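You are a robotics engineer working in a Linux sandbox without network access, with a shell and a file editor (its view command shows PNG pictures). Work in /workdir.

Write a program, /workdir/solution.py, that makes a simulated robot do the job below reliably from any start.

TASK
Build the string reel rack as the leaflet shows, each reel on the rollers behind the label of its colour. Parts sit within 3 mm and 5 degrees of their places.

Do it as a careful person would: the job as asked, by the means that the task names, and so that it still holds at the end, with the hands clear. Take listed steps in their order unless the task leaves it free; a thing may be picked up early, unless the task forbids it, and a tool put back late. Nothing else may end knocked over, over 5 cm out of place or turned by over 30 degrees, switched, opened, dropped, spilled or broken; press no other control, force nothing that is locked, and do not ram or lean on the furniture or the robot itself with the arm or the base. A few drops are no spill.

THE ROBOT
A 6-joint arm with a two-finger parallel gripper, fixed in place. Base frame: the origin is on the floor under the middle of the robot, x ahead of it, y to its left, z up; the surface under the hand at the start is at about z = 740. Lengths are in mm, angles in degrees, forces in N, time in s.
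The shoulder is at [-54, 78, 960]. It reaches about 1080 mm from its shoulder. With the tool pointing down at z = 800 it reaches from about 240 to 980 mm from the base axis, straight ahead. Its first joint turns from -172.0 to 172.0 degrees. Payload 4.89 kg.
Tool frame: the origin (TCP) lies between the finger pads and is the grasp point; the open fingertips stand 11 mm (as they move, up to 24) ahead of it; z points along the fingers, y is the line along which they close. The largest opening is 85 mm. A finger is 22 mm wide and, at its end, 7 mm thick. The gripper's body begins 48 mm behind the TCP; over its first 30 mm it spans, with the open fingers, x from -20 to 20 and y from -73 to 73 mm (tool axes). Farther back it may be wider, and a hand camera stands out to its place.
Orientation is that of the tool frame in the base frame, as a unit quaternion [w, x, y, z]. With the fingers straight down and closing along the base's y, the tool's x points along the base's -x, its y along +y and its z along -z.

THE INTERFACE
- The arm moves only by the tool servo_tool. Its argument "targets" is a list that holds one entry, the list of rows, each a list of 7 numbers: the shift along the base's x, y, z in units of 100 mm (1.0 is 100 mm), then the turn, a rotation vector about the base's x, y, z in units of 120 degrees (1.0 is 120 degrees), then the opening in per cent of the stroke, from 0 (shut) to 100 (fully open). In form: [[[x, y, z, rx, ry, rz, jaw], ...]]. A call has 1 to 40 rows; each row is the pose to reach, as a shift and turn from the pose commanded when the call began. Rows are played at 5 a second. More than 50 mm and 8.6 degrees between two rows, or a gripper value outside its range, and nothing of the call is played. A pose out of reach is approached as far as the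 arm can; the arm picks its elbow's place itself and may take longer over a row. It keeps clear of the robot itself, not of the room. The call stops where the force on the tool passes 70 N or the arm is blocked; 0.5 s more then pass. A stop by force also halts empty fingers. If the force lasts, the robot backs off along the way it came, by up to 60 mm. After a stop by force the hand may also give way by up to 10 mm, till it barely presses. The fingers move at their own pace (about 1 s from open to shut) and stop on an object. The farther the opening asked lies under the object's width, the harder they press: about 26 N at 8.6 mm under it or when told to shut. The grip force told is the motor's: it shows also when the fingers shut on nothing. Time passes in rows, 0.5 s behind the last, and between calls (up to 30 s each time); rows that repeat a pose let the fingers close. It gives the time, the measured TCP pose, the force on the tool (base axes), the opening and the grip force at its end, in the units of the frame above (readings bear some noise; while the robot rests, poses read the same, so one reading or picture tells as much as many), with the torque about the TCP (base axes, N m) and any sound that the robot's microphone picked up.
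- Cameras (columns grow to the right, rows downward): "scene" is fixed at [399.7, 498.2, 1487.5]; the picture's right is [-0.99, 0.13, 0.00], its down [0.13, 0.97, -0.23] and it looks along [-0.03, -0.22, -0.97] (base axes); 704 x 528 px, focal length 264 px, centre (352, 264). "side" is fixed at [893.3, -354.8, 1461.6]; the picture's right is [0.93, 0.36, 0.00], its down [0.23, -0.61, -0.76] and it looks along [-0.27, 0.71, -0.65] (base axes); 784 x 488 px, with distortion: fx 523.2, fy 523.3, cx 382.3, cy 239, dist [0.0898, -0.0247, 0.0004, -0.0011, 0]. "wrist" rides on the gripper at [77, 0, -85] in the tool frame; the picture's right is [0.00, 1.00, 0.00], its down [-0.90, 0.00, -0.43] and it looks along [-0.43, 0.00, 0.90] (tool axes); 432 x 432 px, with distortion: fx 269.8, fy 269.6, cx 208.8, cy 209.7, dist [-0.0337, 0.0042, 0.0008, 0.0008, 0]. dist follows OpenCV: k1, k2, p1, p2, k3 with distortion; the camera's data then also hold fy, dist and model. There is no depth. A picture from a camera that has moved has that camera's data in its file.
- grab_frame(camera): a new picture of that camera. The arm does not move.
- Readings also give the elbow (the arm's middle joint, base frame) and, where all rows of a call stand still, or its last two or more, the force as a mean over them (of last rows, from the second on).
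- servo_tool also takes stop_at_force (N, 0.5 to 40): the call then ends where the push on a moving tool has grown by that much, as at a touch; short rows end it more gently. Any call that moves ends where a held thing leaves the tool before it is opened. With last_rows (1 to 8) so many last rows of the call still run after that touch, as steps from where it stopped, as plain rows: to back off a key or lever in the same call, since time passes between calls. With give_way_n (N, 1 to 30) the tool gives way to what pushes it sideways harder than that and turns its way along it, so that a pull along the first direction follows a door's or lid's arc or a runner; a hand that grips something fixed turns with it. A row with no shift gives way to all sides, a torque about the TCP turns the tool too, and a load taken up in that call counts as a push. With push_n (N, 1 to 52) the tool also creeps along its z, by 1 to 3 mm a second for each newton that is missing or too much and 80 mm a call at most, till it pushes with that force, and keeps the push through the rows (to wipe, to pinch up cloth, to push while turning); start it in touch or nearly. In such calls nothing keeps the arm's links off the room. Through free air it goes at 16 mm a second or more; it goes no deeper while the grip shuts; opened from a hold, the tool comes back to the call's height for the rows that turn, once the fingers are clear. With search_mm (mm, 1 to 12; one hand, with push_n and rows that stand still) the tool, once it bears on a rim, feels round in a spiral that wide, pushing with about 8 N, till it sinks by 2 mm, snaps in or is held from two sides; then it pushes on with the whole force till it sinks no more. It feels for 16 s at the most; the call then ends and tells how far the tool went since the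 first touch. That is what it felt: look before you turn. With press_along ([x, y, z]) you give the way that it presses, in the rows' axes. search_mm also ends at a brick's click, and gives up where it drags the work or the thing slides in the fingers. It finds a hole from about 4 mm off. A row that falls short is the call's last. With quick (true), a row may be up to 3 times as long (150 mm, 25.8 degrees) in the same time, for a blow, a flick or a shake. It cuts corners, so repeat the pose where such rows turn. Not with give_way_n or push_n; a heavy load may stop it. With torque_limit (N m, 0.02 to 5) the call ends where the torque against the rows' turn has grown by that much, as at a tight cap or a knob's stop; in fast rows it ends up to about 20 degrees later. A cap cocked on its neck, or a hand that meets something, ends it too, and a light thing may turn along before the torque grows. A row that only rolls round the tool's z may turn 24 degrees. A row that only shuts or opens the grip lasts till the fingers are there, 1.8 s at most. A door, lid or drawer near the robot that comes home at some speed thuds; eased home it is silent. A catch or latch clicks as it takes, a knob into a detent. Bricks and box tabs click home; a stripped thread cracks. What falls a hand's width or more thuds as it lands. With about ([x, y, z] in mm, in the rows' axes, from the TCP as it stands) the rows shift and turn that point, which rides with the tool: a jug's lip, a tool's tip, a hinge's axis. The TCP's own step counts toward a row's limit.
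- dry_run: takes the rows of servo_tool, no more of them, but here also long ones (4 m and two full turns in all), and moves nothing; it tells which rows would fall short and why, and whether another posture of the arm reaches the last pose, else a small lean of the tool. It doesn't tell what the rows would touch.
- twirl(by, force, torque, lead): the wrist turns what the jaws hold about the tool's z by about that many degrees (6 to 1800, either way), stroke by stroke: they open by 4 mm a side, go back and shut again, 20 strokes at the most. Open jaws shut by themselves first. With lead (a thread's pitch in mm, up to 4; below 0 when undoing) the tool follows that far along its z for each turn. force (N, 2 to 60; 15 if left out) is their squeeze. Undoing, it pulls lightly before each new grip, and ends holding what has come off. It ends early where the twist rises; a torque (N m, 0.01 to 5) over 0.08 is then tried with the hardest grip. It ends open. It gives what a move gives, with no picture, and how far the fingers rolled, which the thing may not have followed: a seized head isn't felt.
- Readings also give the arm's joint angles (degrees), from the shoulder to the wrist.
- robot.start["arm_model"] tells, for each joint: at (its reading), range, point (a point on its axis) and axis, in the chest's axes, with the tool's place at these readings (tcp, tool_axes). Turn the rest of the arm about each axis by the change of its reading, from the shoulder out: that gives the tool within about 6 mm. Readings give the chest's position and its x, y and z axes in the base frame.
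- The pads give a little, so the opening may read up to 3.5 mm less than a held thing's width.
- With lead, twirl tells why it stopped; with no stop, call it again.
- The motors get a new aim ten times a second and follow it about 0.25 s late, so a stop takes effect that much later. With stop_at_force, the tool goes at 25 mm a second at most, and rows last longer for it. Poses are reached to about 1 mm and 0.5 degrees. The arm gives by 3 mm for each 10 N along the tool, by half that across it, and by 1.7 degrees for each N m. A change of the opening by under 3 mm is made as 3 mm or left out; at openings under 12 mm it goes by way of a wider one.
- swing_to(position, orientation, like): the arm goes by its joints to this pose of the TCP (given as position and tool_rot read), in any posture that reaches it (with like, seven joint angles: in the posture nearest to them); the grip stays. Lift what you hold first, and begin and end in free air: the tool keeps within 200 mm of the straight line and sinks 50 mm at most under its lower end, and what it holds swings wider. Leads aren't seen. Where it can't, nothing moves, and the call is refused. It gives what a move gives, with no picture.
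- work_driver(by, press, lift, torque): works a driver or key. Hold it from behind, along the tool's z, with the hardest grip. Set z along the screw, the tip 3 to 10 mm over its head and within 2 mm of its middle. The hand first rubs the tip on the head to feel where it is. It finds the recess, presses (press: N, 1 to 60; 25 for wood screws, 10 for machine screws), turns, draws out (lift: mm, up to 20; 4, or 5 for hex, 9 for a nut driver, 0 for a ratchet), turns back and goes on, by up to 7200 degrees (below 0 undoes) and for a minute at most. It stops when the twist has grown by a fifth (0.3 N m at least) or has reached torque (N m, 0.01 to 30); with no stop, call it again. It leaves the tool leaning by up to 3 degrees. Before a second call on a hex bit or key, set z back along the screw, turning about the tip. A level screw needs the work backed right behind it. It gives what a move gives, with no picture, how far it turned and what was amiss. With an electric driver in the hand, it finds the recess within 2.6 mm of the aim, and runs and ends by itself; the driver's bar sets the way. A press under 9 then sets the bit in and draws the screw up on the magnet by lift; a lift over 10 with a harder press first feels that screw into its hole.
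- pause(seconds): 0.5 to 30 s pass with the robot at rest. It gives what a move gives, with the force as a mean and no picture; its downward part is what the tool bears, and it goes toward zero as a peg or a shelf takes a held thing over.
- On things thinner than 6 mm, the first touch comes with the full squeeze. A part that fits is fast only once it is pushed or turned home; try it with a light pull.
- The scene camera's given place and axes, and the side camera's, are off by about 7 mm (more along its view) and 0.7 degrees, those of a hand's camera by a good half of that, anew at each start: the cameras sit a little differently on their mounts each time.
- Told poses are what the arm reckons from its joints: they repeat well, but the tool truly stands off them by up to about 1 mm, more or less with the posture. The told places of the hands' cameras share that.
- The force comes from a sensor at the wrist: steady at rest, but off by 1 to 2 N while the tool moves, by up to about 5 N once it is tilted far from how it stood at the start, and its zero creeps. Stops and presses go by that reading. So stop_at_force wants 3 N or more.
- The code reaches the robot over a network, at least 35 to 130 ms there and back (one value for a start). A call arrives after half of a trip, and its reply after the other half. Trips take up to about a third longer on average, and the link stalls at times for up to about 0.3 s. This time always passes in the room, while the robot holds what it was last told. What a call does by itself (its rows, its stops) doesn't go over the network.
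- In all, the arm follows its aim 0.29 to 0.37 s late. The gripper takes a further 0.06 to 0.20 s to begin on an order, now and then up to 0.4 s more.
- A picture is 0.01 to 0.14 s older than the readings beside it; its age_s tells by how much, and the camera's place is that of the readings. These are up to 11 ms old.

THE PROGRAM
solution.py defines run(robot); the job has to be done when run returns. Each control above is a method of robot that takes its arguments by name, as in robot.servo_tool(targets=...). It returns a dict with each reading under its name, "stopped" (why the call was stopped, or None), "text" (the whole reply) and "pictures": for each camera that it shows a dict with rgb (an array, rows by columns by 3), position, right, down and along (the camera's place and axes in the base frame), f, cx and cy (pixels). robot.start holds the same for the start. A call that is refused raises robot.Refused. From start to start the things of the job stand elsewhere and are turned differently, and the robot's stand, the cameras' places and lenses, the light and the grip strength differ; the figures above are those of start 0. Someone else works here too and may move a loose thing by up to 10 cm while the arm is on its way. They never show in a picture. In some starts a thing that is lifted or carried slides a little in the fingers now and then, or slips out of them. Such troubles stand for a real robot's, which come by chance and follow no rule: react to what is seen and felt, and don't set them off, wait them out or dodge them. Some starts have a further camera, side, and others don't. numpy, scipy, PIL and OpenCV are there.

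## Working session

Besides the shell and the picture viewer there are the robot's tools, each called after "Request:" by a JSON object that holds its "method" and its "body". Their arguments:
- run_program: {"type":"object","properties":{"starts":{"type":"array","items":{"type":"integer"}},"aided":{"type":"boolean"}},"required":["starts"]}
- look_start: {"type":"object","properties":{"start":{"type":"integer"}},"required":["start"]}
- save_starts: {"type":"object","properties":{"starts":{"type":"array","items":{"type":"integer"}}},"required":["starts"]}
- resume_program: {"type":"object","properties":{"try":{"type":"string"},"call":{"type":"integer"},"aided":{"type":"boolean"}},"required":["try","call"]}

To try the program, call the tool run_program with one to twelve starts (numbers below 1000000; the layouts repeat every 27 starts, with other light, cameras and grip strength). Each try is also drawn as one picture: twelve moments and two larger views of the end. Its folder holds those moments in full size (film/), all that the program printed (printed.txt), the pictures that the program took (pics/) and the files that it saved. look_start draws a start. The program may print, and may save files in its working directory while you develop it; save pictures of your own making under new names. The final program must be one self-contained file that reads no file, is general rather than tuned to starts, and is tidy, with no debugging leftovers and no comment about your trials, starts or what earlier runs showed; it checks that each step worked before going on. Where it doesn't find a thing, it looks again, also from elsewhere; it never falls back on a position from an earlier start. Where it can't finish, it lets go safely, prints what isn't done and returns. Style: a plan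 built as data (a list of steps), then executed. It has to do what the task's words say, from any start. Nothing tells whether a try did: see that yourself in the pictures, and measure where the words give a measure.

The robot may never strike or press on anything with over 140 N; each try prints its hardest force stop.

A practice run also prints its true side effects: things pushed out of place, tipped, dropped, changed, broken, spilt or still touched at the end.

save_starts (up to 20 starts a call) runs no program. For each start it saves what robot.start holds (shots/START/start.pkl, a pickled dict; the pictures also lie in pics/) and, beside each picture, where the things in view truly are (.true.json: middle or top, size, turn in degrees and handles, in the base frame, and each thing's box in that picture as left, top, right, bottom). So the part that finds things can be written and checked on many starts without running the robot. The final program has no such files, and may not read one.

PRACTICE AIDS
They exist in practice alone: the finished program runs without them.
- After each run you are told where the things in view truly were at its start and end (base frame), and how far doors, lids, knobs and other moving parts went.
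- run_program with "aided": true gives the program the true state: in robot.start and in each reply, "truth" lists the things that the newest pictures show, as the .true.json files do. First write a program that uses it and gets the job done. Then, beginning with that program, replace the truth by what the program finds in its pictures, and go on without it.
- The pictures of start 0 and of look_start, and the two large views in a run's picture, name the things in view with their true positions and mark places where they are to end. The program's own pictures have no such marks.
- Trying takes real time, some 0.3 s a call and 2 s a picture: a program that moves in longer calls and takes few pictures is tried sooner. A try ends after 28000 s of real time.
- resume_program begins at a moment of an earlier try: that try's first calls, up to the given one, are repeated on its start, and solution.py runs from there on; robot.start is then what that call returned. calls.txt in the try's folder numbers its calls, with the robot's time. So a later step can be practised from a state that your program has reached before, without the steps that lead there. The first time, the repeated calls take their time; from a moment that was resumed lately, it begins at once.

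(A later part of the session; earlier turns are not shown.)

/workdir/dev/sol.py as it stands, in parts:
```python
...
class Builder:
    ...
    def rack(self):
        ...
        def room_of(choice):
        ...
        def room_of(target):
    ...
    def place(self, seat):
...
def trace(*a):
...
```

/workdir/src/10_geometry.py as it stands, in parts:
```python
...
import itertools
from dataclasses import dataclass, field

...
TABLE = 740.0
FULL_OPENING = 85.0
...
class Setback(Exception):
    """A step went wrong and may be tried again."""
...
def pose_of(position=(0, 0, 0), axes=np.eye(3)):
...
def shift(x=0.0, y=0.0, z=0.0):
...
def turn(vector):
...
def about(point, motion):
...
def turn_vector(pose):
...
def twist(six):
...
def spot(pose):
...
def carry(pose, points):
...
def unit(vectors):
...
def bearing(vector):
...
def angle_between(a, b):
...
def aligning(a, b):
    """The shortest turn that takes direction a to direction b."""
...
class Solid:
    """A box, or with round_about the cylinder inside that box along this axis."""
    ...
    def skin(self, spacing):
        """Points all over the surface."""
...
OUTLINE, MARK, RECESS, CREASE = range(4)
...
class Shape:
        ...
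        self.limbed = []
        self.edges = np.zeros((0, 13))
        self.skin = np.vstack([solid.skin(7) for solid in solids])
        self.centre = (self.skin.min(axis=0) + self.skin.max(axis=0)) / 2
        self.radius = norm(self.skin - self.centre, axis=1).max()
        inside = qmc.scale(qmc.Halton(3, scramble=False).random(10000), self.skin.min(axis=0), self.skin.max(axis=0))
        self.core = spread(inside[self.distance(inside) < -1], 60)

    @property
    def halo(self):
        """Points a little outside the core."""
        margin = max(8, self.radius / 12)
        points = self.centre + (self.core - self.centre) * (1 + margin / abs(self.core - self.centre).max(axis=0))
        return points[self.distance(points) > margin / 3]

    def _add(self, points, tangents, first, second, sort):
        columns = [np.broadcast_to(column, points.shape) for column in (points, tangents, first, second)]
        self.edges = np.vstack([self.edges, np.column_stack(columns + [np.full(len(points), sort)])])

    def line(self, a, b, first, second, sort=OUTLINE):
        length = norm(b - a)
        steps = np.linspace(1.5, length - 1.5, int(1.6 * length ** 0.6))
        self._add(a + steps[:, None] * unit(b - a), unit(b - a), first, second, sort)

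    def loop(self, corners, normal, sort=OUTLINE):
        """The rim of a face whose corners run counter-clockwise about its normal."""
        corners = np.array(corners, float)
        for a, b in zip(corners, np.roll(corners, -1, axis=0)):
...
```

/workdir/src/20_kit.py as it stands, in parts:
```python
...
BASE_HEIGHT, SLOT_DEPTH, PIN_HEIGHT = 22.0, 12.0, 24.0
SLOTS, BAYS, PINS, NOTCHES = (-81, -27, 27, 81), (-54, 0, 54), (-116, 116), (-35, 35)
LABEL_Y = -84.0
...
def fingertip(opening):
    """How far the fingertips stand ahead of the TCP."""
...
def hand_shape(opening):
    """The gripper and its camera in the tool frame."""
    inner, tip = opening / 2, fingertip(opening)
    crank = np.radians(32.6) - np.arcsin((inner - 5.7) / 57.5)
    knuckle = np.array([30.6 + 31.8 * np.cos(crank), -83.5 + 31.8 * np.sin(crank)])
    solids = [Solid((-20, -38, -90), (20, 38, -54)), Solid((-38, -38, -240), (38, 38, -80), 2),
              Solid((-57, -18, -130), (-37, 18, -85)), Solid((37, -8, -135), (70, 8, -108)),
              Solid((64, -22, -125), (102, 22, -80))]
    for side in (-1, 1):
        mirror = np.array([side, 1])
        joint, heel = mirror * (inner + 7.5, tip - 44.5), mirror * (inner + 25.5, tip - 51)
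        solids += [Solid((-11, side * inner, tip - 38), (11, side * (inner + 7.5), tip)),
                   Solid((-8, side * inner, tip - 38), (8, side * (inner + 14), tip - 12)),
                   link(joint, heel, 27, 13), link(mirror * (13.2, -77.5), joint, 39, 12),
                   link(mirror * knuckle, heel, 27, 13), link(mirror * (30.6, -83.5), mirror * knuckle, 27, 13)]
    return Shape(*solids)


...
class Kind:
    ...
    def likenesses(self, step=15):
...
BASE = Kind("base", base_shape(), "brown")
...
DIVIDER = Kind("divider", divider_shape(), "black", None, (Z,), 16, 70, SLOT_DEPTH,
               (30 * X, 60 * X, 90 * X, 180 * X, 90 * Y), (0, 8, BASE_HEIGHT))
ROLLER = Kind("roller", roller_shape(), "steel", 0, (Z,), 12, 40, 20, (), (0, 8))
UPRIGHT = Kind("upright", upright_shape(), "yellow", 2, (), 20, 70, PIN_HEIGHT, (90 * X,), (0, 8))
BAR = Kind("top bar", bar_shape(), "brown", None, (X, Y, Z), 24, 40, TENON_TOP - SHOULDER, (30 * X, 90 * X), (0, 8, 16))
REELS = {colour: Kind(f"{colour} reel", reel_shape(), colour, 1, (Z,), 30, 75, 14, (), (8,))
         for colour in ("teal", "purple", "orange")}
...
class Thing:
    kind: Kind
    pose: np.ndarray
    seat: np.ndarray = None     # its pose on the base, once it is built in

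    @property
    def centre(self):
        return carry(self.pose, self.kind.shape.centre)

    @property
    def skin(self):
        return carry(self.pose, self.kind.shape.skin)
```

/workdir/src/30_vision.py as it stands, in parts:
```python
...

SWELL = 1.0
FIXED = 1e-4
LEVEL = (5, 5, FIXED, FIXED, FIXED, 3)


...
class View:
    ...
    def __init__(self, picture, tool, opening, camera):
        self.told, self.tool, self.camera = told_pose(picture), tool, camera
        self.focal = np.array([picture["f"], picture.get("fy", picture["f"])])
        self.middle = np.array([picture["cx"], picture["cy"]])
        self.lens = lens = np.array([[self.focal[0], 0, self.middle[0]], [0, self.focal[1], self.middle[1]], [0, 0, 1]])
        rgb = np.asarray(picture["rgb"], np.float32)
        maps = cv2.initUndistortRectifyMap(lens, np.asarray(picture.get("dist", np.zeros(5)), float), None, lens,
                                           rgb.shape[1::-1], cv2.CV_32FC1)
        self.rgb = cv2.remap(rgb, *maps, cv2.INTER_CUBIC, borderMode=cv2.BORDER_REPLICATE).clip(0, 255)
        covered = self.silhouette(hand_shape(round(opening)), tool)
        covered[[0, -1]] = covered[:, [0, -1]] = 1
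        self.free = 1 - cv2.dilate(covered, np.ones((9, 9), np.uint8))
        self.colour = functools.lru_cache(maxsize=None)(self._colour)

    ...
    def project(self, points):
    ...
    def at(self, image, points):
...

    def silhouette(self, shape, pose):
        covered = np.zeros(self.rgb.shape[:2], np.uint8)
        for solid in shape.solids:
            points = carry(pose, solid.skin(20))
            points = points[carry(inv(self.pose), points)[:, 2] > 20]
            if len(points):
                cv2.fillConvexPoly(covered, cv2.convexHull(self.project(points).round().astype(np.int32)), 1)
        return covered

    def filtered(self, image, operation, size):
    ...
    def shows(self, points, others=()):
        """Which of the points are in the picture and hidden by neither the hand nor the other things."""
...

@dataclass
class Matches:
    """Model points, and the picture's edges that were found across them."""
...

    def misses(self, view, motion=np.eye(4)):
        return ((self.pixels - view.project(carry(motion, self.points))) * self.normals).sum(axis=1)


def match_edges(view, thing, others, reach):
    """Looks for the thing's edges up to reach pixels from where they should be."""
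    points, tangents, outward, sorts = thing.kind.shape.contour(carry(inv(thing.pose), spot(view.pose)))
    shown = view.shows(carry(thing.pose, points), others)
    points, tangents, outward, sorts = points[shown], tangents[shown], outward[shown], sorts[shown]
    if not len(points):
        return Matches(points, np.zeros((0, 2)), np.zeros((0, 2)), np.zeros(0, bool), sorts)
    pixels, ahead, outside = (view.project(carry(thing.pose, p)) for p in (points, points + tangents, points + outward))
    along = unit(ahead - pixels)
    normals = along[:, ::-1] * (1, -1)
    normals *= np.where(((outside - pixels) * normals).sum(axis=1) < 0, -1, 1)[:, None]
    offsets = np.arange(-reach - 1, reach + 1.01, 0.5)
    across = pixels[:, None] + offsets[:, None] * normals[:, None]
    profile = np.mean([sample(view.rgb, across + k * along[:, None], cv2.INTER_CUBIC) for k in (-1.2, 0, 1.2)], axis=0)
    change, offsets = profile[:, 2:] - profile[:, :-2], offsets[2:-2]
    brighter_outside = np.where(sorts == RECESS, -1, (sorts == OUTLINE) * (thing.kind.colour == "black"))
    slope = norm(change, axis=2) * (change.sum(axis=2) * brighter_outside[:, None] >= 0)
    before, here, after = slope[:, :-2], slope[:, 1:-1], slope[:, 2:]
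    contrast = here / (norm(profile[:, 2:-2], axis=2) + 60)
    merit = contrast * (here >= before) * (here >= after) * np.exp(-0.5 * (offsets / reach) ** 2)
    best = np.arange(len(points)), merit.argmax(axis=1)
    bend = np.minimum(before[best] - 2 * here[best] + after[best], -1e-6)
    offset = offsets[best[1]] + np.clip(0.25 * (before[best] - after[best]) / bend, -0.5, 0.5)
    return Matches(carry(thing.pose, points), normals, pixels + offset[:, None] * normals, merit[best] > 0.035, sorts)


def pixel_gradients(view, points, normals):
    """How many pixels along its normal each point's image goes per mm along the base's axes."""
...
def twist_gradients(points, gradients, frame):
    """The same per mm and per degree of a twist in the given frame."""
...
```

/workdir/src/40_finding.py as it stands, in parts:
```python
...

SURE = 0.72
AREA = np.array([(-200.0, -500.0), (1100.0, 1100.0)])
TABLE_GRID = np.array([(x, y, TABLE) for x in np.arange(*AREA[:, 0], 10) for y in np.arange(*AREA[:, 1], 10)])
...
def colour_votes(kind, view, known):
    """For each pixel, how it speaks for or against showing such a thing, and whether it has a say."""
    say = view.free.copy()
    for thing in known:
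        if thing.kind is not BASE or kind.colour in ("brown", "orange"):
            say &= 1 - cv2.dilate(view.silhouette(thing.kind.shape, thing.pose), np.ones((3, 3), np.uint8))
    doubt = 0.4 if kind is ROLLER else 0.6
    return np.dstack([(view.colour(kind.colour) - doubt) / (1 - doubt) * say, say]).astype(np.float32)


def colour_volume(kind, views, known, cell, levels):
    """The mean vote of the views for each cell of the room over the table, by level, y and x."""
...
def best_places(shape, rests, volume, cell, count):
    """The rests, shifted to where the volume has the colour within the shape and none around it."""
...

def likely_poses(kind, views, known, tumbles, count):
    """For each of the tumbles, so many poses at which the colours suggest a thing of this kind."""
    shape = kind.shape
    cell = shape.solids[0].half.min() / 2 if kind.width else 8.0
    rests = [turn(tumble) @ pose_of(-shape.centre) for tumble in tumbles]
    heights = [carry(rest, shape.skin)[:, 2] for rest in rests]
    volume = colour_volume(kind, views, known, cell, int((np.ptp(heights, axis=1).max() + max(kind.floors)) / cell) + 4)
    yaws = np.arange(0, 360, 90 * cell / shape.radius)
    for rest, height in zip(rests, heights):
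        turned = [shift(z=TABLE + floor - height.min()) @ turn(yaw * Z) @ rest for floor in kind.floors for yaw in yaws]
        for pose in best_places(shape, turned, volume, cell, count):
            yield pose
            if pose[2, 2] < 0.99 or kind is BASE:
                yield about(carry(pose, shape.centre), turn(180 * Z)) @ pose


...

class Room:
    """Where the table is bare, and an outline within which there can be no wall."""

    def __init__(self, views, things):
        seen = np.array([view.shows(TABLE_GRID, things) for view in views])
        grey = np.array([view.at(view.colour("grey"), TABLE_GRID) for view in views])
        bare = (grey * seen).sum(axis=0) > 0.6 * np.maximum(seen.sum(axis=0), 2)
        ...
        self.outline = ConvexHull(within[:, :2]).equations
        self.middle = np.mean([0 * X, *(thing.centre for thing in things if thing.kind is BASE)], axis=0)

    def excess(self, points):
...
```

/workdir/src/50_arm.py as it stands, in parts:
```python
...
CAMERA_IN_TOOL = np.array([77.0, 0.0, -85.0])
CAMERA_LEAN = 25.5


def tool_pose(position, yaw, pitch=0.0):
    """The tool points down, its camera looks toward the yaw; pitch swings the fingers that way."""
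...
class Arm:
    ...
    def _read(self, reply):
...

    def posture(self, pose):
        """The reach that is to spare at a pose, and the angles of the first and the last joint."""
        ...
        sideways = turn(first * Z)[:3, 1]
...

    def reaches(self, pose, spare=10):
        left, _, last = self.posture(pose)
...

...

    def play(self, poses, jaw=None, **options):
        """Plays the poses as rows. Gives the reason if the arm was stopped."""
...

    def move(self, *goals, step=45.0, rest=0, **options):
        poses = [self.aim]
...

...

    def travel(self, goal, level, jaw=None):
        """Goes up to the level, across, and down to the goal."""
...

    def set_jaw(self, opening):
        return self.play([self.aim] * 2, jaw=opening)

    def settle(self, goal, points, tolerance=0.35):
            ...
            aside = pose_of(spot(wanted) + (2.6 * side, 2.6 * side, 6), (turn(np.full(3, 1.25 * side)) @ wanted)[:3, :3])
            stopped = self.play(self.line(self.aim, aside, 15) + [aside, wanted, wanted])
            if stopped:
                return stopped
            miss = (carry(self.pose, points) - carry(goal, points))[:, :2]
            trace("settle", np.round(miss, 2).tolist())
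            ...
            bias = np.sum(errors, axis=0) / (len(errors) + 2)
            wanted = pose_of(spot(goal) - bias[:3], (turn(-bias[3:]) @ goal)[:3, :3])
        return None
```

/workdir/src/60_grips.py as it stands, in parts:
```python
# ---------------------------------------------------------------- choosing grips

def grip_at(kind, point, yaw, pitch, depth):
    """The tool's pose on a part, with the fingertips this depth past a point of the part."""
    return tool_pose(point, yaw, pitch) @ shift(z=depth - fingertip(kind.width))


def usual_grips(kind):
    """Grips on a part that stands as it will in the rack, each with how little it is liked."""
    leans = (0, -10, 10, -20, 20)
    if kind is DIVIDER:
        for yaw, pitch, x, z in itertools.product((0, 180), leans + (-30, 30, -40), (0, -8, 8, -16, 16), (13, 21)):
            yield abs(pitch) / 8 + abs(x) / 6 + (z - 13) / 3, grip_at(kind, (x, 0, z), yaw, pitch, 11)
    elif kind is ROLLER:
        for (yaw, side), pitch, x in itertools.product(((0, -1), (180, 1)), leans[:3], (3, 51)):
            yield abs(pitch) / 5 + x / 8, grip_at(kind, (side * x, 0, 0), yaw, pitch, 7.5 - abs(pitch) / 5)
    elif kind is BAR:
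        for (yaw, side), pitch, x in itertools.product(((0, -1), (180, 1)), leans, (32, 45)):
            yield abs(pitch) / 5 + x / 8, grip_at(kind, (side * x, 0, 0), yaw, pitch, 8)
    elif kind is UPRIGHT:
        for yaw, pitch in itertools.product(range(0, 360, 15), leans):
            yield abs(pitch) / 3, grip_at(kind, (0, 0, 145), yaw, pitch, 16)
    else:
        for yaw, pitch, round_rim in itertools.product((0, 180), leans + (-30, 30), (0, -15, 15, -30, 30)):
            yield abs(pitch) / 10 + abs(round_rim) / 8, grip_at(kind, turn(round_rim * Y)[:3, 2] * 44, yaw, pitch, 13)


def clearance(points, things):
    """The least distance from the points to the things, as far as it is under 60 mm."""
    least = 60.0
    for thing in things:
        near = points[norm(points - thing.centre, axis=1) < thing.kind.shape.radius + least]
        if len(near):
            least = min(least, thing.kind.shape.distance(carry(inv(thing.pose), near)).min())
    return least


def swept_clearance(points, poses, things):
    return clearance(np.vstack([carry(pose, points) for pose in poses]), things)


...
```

```bash
cd /workdir && python3 - <<'EOF'
p='src/20_kit.py'; s=open(p).read()
s=s.replace('''                   Solid((-8, side * inner, tip - 38), (8, side * (inner + 14), tip - 12)),
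''','''                   Solid((-8, side * inner, tip - 38), (8, side * (inner + 10.5), tip - 7.5)),
                   Solid((-8, side * inner, tip - 38), (8, side * (inner + 14), tip - 11)),
''')
s=s.replace("    seat: np.ndarray = None     # its pose on the base, once it is built in\n","")
s+='''
    @property
    def core(self):
        return carry(self.pose, self.kind.shape.core)

    def distance(self, points):
        return self.kind.shape.distance(carry(inv(self.pose), points))

    def misfit(self, pose):
        """How far the thing stands out of the room that it would fill at that pose."""
        return Thing(self.kind, pose).distance(self.skin).max()
'''
open(p,'w').write(s)

p='src/40_finding.py'; s=open(p).read()
a=s.index("def likely_poses"); b=s.index("class Room")
s=s[:a]+'''def likely_poses(kind, views, known, tumbles, floors, count):
    """For each of the tumbles, so many poses at which the colours suggest a thing of this kind."""
    shape = kind.shape
    cell = shape.solids[0].half.min() / 2 if kind.width else 8.0
    rests = [turn(tumble) @ pose_of(-shape.centre) for tumble in tumbles]
    heights = [carry(rest, shape.skin)[:, 2] for rest in rests]
    volume = colour_volume(kind, views, known, cell, int((np.ptp(heights, axis=1).max() + max(floors)) / cell) + 4)
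    yaws = np.arange(0, 360, 90 * cell / shape.radius)
    for rest, height in zip(rests, heights):
        turned = [shift(z=TABLE + floor - height.min()) @ turn(yaw * Z) @ rest for floor in floors for yaw in yaws]
        for pose in best_places(shape, turned, volume, cell, count):
            yield pose
            if pose[2, 2] < 0.99 or kind is BASE:
                yield about(carry(pose, shape.centre), turn(180 * Z)) @ pose


def colour_fits(thing, views, others):
    """How well each visible point of the thing has its colour, over all views."""
    return np.concatenate([view.at(view.colour(thing.kind.colour), thing.core)[view.shows(thing.core, others)]
                           for view in views])


@dataclass(order=True)
class Reading:
    """A thing that the views may show, and how well they bear it out, from 0 to 1."""
    merit: float = 0.0
    thing: Thing = field(default=None, compare=False)


def sharpened(kind, pose, views, others, leeway, reaches, trust=1.0):
    thing = Thing(kind, pose)
    views = [view for view in views if view.shows(thing.core).any()]
    if len(views) < 2:
        return Reading(0.0, thing)
    fit = fit_edges(thing, views, others, pose_of(thing.centre), leeway, reaches)
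    thing.pose = fit.pose
    if any(other.distance(thing.core).min() < -3 for other in others if other.kind is not BASE):
        return Reading(0.0, thing)
    fits = colour_fits(thing, views, others)
    return Reading(trust * fit.support * fit.samples / (fit.samples + 20) * np.sqrt(fits.sum() / (len(fits) + 5)), thing)


def best_reading(kind, pose, views, others):
    """The thing near a rough pose: standing level on one of its floors, or else lying anyhow."""
    if not kind.width:
        return sharpened(kind, pose, views, others, LEVEL, (20, 14, 9, 6, 4, 2))
    thing, level = sharpened(kind, pose, views, others, (5, 5, 3, FIXED, FIXED, 5), (5, 3.5, 2)).thing, Reading()
    drop = min((thing.skin[:, 2].min() - TABLE - floor for floor in kind.floors), key=abs)
    if pose[2, 2] > 0.99 and abs(drop) < 10:
        flat = shift(z=-drop) @ about(thing.centre, aligning(pose[:3, 2], Z)) @ thing.pose
        level = sharpened(kind, flat, views, others, LEVEL, (3, 2, 1.5))
    if level.merit > 0.8:
        return level
    return max(level, sharpened(kind, thing.pose, views, others, LOOSE, (4, 3, 2, 1.5), trust=0.87))


def find(kind, views, known, guesses=()):
    """The best reading of one more thing of this kind, besides the known ones."""
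    searches = [([0 * X], kind.floors, 6)]
    if kind.width:
        searches += [(kind.tumbles, (0, 8, BASE_HEIGHT), 3)] * bool(kind.tumbles) + [([0 * X], range(0, 80, 6), 4)]
    best = Reading()
    for poses in itertools.chain([guesses], (likely_poses(kind, views, known, *search) for search in searches)):
        for pose in poses:
            best = max(best, best_reading(kind, pose, views, known))
            if best.merit > 0.75:
                return best
        if best.merit > CREDIBLE and not kind.tumbles and poses is not guesses:
            break
    nudges = [pose_of((6 if kind.width else 40) * way) for way in (X, -X, Y, -Y)] if best.thing else []
    return max([best] + [best_reading(kind, best.thing.pose @ nudge, views, known) for nudge in nudges])


def read_labels(base, views):
    """The colours of the labels, bay by bay."""
    def share(colour, bay):
        points = carry(base.pose, [(bay + x, LABEL_Y + y, 0) for x in range(-20, 21, 4) for y in (-4, 0, 4)])
        return np.concatenate([view.at(view.colour(colour), points)[view.shows(points)] for view in views]).mean()

    colours = max(itertools.permutations(REELS), key=lambda order: sum(map(share, order, BAYS)))
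    trace("labels", colours, list(map(share, colours, BAYS)))
    if not np.median(list(map(share, colours, BAYS))) > 0.3:
        raise Setback("the labels cannot be read")
    return colours


'''+s[b:]
s=s.replace("SURE = 0.72\n","CREDIBLE = 0.47\n")
s=s.replace('''        self.middle = np.mean([0 * X, *(thing.centre for thing in things if thing.kind is BASE)], axis=0)
''','')
s+='''
    def inward(self, point):
        """The way from the nearest stretch of the outline into the room."""
        return -np.append(self.outline[np.argmax(self.outline @ (*point[:2], 1)), :2], 0)
'''
open(p,'w').write(s)

p='src/30_vision.py'; s=open(p).read()
s=s.replace("LEVEL = (5, 5, FIXED, FIXED, FIXED, 3)\n","LEVEL = (10, 10, FIXED, FIXED, FIXED, 5)\nLOOSE = (5, 5, 4, 8, 8, 5)\n")
a=s.index("@dataclass\nclass Fit")
s=s[:a]+'''@dataclass(order=True)
class Fit:
    support: float              # the share of the thing's edges that the pictures bear out
    samples: int = field(compare=False)
    pose: np.ndarray = field(compare=False)


def fit_edges(thing, views, others, frame, leeway, reaches=(6, 4, 2.5, 1.5), calibrate=False):
    """Finds the pose near the thing's at which its edges lie on the pictures'.

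    leeway tells how far it may be off along and about the frame's axes. Blur makes outlines swell,
    which is solved for too, and with calibrate so is the camera's mount.
    """
    camera = views[0].camera
    first_error = camera.error
    stiffness = 1 / np.array([*leeway, *np.repeat((5, 0.7) if calibrate else (FIXED, FIXED), 3), 1]) ** 2
    state, pose = np.zeros(13), thing.pose

    def match(reach):
        return [(view, match_edges(view, Thing(thing.kind, pose), others, reach)) for view in views]

    for reach in reaches:
        matched = match(reach)
        for softness in (reach / 2, reach / 3, reach / 4):
            curvature, pull = np.diag(stiffness), -stiffness * state
            for view, matches in matched:
                points, swells = carry(pose, matches.points), matches.sorts == OUTLINE
                misses = matches.misses(view, pose) - state[12] * swells
                gradients = pixel_gradients(view, points, matches.normals)
                rows = np.column_stack([twist_gradients(points, gradients, frame @ shift(*state[:3])),
                                        -twist_gradients(points, gradients, view.pose), swells])
                weights = matches.found / (1 + (misses / softness) ** 2) ** 2
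                curvature += rows.T @ (rows * weights[:, None])
                pull += rows.T @ (weights * misses)
            state += np.linalg.solve(curvature, pull)
            pose = frame @ twist(state[:6]) @ inv(frame) @ thing.pose
            if calibrate:
                camera.error = first_error @ twist(state[6:12])
    borne_out = np.concatenate([(matches.found & (abs(matches.misses(view, pose)) < 1))[matches.sorts != CREASE]
                                for view, matches in match(2.5)])
    return Fit(borne_out.sum() / max(len(borne_out), 10), len(borne_out), pose)
'''
s=s.replace("SWELL = 1.0\n","")
s=s.replace("def misses(self, view, motion=np.eye(4)):","def misses(self, view, pose):").replace("view.project(carry(motion, self.points))","view.project(carry(pose, self.points))")
s=s.replace("return Matches(carry(thing.pose, points), normals,","return Matches(points, normals,")
s=s.replace('''        covered = self.silhouette(hand_shape(round(opening)), tool)
        covered[[0, -1]] = covered[:, [0, -1]] = 1
        self.free = 1 - cv2.dilate(covered, np.ones((9, 9), np.uint8))
''','''        self.free = np.pad(self.beside(hand_shape(round(opening)), tool, 4)[5:-5, 5:-5], 5)
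''')
s=s.replace('''    def silhouette(self, shape, pose):
''','''    def beside(self, shape, pose, margin):
        """Marks the pixels that lie more than the margin outside a shape's silhouette."""
''').replace('''        return covered
''','''        return 1 - cv2.dilate(covered, np.ones((2 * margin + 1,) * 2, np.uint8))
''')
open(p,'w').write(s)
p='src/40_finding.py'; s=open(p).read()
s=s.replace("say &= 1 - cv2.dilate(view.silhouette(thing.kind.shape, thing.pose), np.ones((3, 3), np.uint8))","say &= view.beside(thing.kind.shape, thing.pose, 1)")
open(p,'w').write(s)

p='src/50_arm.py'; s=open(p).read()
a=s.index("    def posture("); b=s.index("    def reaches(")
s=s[:a]+'''    def _wrist(self, pose):
        """The first joint's angle, the way to the side of the arm, and from the wrist to the hand's hub."""
        hub = spot(pose) - self.tool_length * pose[:3, 2]
        first = bearing(hub - self.root) - np.degrees(np.arcsin(min(1, self.side_offset / norm((hub - self.root)[:2]))))
        sideways = turn(first * Z)[:3, 1]
        return first, hub, sideways, unit(np.cross(pose[:3, 2], sideways))

    def posture(self, pose):
        """The reach that is to spare at a pose, and the angles of the first and the last joint."""
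        first, hub, sideways, outward = self._wrist(pose)
        stretch = norm(hub - self.wrist_offset * outward - self.side_offset * sideways - self.root)
        return self.span - stretch, first, bearing((-outward @ pose[:3, 0], outward @ pose[:3, 1]))

    def forearm(self, pose):
        """Points along the middle of the wrist and the forearm."""
        _, hub, sideways, outward = self._wrist(pose)
        bend = hub - self.wrist_offset * outward
        wrist = bend - self.side_offset * sideways
        back = self.root - wrist
        elbow = wrist + back / 2 + unit(np.cross(sideways, back)) * np.sqrt(max(self.span ** 2 - back @ back, 0)) / 2
        return np.vstack([hub, np.linspace(bend, wrist, 3), np.linspace(wrist, elbow, 6)])

'''+s[b:]
a=s.index("    def play("); b=s.index("    def move(")
s=s[:a]+'''    def play(self, poses, jaw=None, touch=None):
        """Plays the poses as rows, with touch only till the push grows by that force. Tells whether it did."""
        self.jaw = self.jaw if jaw is None else jaw
        for first in range(0, len(poses), 40):
            steps = [np.round([*(spot(pose) - spot(self.aim)) / 100, *turn_vector(pose @ inv(self.aim)) / 120], 3)
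                     for pose in poses[first:first + 40]]
            rows = [step.tolist() + [float(100 * self.jaw / FULL_OPENING)] for step in steps]
            try:
                reply = self.robot.servo_tool(targets=[rows], **({"stop_at_force": touch} if touch else {}))
            except self.robot.Refused as refusal:
                raise Setback(f"a move was refused: {refusal}") from refusal
            self._read(reply)
            self.aim = pose_of(spot(self.aim) + 100 * steps[-1][:3], (turn(120 * steps[-1][3:]) @ self.aim)[:3, :3])
            if reply["stopped"] and "row's line" in reply["stopped"]:
                way = unit(steps[-1][:3])
                self.aim = pose_of(way * (way @ (spot(self.pose) - spot(self.aim)))) @ self.aim
            elif reply["stopped"] or norm(spot(self.pose) - spot(self.aim)) > 12:
                self.aim = self.pose
            if reply["stopped"] and touch and "as much as was asked" in reply["stopped"]:
                return True
            if reply["stopped"]:
                raise Setback(reply["stopped"])
        return False

'''+s[b:]
a=s.index("    def travel("); b=s.index("    def set_jaw(")
s=s[:a]+s[b:]
s=s.replace('''        return self.play([self.aim] * 2, jaw=opening)''','''        self.play([self.aim] * 2, jaw=opening)''')
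s=s.replace('''            stopped = self.play(self.line(self.aim, aside, 15) + [aside, wanted, wanted])
            if stopped:
                return stopped
''','''            self.play(self.line(self.aim, aside, 15) + [aside, wanted, wanted])
''').replace('''(turn(-bias[3:]) @ goal)[:3, :3])
        return None
''','''(turn(-bias[3:]) @ goal)[:3, :3])
''')
s=s.replace("CAMERA_LEAN = 25.5\n","CAMERA_LEAN = 17.5\nFOREARM_RADIUS = 65\n")
open(p,'w').write(s)

open('src/60_grips.py','w').write('''

# ---------------------------------------------------------------- choosing grips

@dataclass
class Grip:
    tool: np.ndarray            # the tool's pose on the part
    width: float
    dislike: float
    then_up: np.ndarray = None  # for a part that must first be set down anew: its side that is then up
    opening: int = 0            # of the fingers on their way to the part


# How a part that has fallen over is brought a quarter turn nearer to standing: its kind, the side that is
# up, the side that is to be up, the side that the hand is on, the way and width across, the fingertips' place.
TURNINGS = [(DIVIDER, Y, X, Y + X, Z, 60, (-8, 2, 0)),
            (DIVIDER, Y, -X, Y - X, Z, 60, (8, 2, 0)),
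            (DIVIDER, X, Z, X + Z, Y, 16, (6, 0, 2)),
            (DIVIDER, -Z, X, X - Z, Y, 16, (6, 0, -2)),
            (DIVIDER, -Z, -X, -X - Z, Y, 16, (-6, 0, -2)),
            (UPRIGHT, X, Z, X + Z, Y, 20, (0, 0, 105)),
            (UPRIGHT, X, Z, X + Z, Y, 20, (0, 0, 130)),
            (BAR, Y, Y + 1.3 * Z, Y, Z, 14, (0, 4, 0)),
            (BAR, Y, Y - 1.3 * Z, Y, Z, 14, (0, 4, 0))]


def usual_grips(kind):
    """Grips on a part that stands as it will in the rack."""
    def grip(dislike, point, yaw, pitch, depth):
        return Grip(tool_pose(point, yaw, pitch) @ shift(z=depth - fingertip(kind.width)), kind.width, dislike)

    leans, ends = (0, -10, 10, -20, 20), ((0, -1), (180, 1))
    if kind is DIVIDER:
        for yaw, pitch, x, z in itertools.product((0, 180), leans + (-30, 30, -40), (0, -8, 8, -16, 16), (13, 21)):
            yield grip(abs(pitch) / 8 + abs(x) / 6 + (z - 13) / 3, (x, 0, z), yaw, pitch, 11)
    elif kind is ROLLER:
        for (yaw, side), pitch, x in itertools.product(ends, leans[:3], (3, 18)):
            yield grip(abs(pitch) / 3 + x / 8, (side * x, 0, 0), yaw, pitch, 7.5 - abs(pitch) / 5)
    elif kind is BAR:
        for (yaw, side), pitch, x, depth in itertools.product(ends, leans, (32, 45), (8, 5, 2)):
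            yield grip(abs(pitch) / 5 + x / 8 + 8 - depth, (side * x, 0, 0), yaw, pitch, depth)
    elif kind is UPRIGHT:
        for yaw, pitch in itertools.product(range(0, 360, 15), leans):
            yield grip(abs(pitch) / 3, (0, 0, 142), yaw, pitch, 16)
    else:
        for yaw, pitch, round_rim in itertools.product((0, 180), leans + (-30, 30), (0, -15, 15, -30, 30)):
            yield grip(abs(pitch) / 10 + abs(round_rim) / 8, turn(round_rim * Y)[:3, 2] * 44, yaw, pitch, 13)


def turning_grips(then_up, back, across, width, tip):
    for side, swing in itertools.product((-1, 1), (0, -8, 8, -16, 16)):
        ahead = carry(turn(swing * across), -unit(back))
        axes = np.column_stack([np.cross(side * across, ahead), side * across, ahead])
        yield Grip(pose_of(tip, axes) @ shift(z=-fingertip(width)), width, 20 + abs(swing) / 6, unit(then_up))


def grips_on(part):
    """The grips that suit the way the part lies. The fingers close level in all of them."""
    kind = part.kind
    sorts = [(Z, usual_grips(kind))] + [(up, turning_grips(*rest)) for of, up, *rest in TURNINGS if of is kind]
    for up, grips in sorts:
        like = max(kind.likenesses(3), key=lambda like: round((part.pose @ like)[2, :3] @ up, 5))
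        tilt = angle_between((part.pose @ like)[2, :3], up)
        for grip in grips if tilt < 50 else ():
            tool = part.pose @ like @ grip.tool
            pads = carry(tool, (fingertip(grip.width) - 6) * Z)
            grip.tool = inv(part.pose) @ about(pads, aligning(tool[:3, 1], tool[:3, 1] * (1, 1, 0))) @ tool
            if tilt > 7 and grip.then_up is None:
                grip.then_up, grip.dislike = Z, grip.dislike + 15
            if grip.then_up is not None:
                grip.then_up = carry(like, grip.then_up)
            for gap, dislike in ((14, 0), (7, 3), (4, 6), (24, 6)):
                yield replace(grip, opening=grip.width + gap, dislike=grip.dislike + dislike)


def clearance(points, things, enough=60.0):
    """The least distance from the points to the things, as far as it is under what is enough."""
    for thing in things:
        near = points[norm(points - thing.centre, axis=1) < thing.kind.shape.radius + enough]
        if len(near):
            enough = min(enough, thing.distance(near).min())
    return enough


def swept(points, poses):
    return np.vstack([carry(pose, points) for pose in poses])


def clears_floor(hand, tool, floor):
    """The fingertips may come close to the floor; the rest of the hand must stay well above it."""
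    return (carry(tool, hand)[:, 2] - floor > np.clip(-hand[:, 2] / 4, 1, 20)).all()


def roomiest(choices, room_of, least=0.0, ample=8.0):
    """The best of (dislike, choice) pairs when lack of room counts against them. None if all collide."""
    best, best_cost = None, np.inf
    for dislike, choice in sorted(choices, key=lambda pair: pair[0]):
        if dislike >= best_cost:
            break
        room = room_of(choice)
        cost = dislike + 30 * (max(ample - room, 0) / ample) ** 2
        if room > least and cost < best_cost:
            best, best_cost, note = choice, cost, (dislike, room)
    trace("choice", best is not None and np.array(note))
    return best
''')
p='src/10_geometry.py'; s=open(p).read()
s=s.replace("import dataclass, field","import dataclass, field, replace")
open(p,'w').write(s)
EOF
```

```text
(no output)
```

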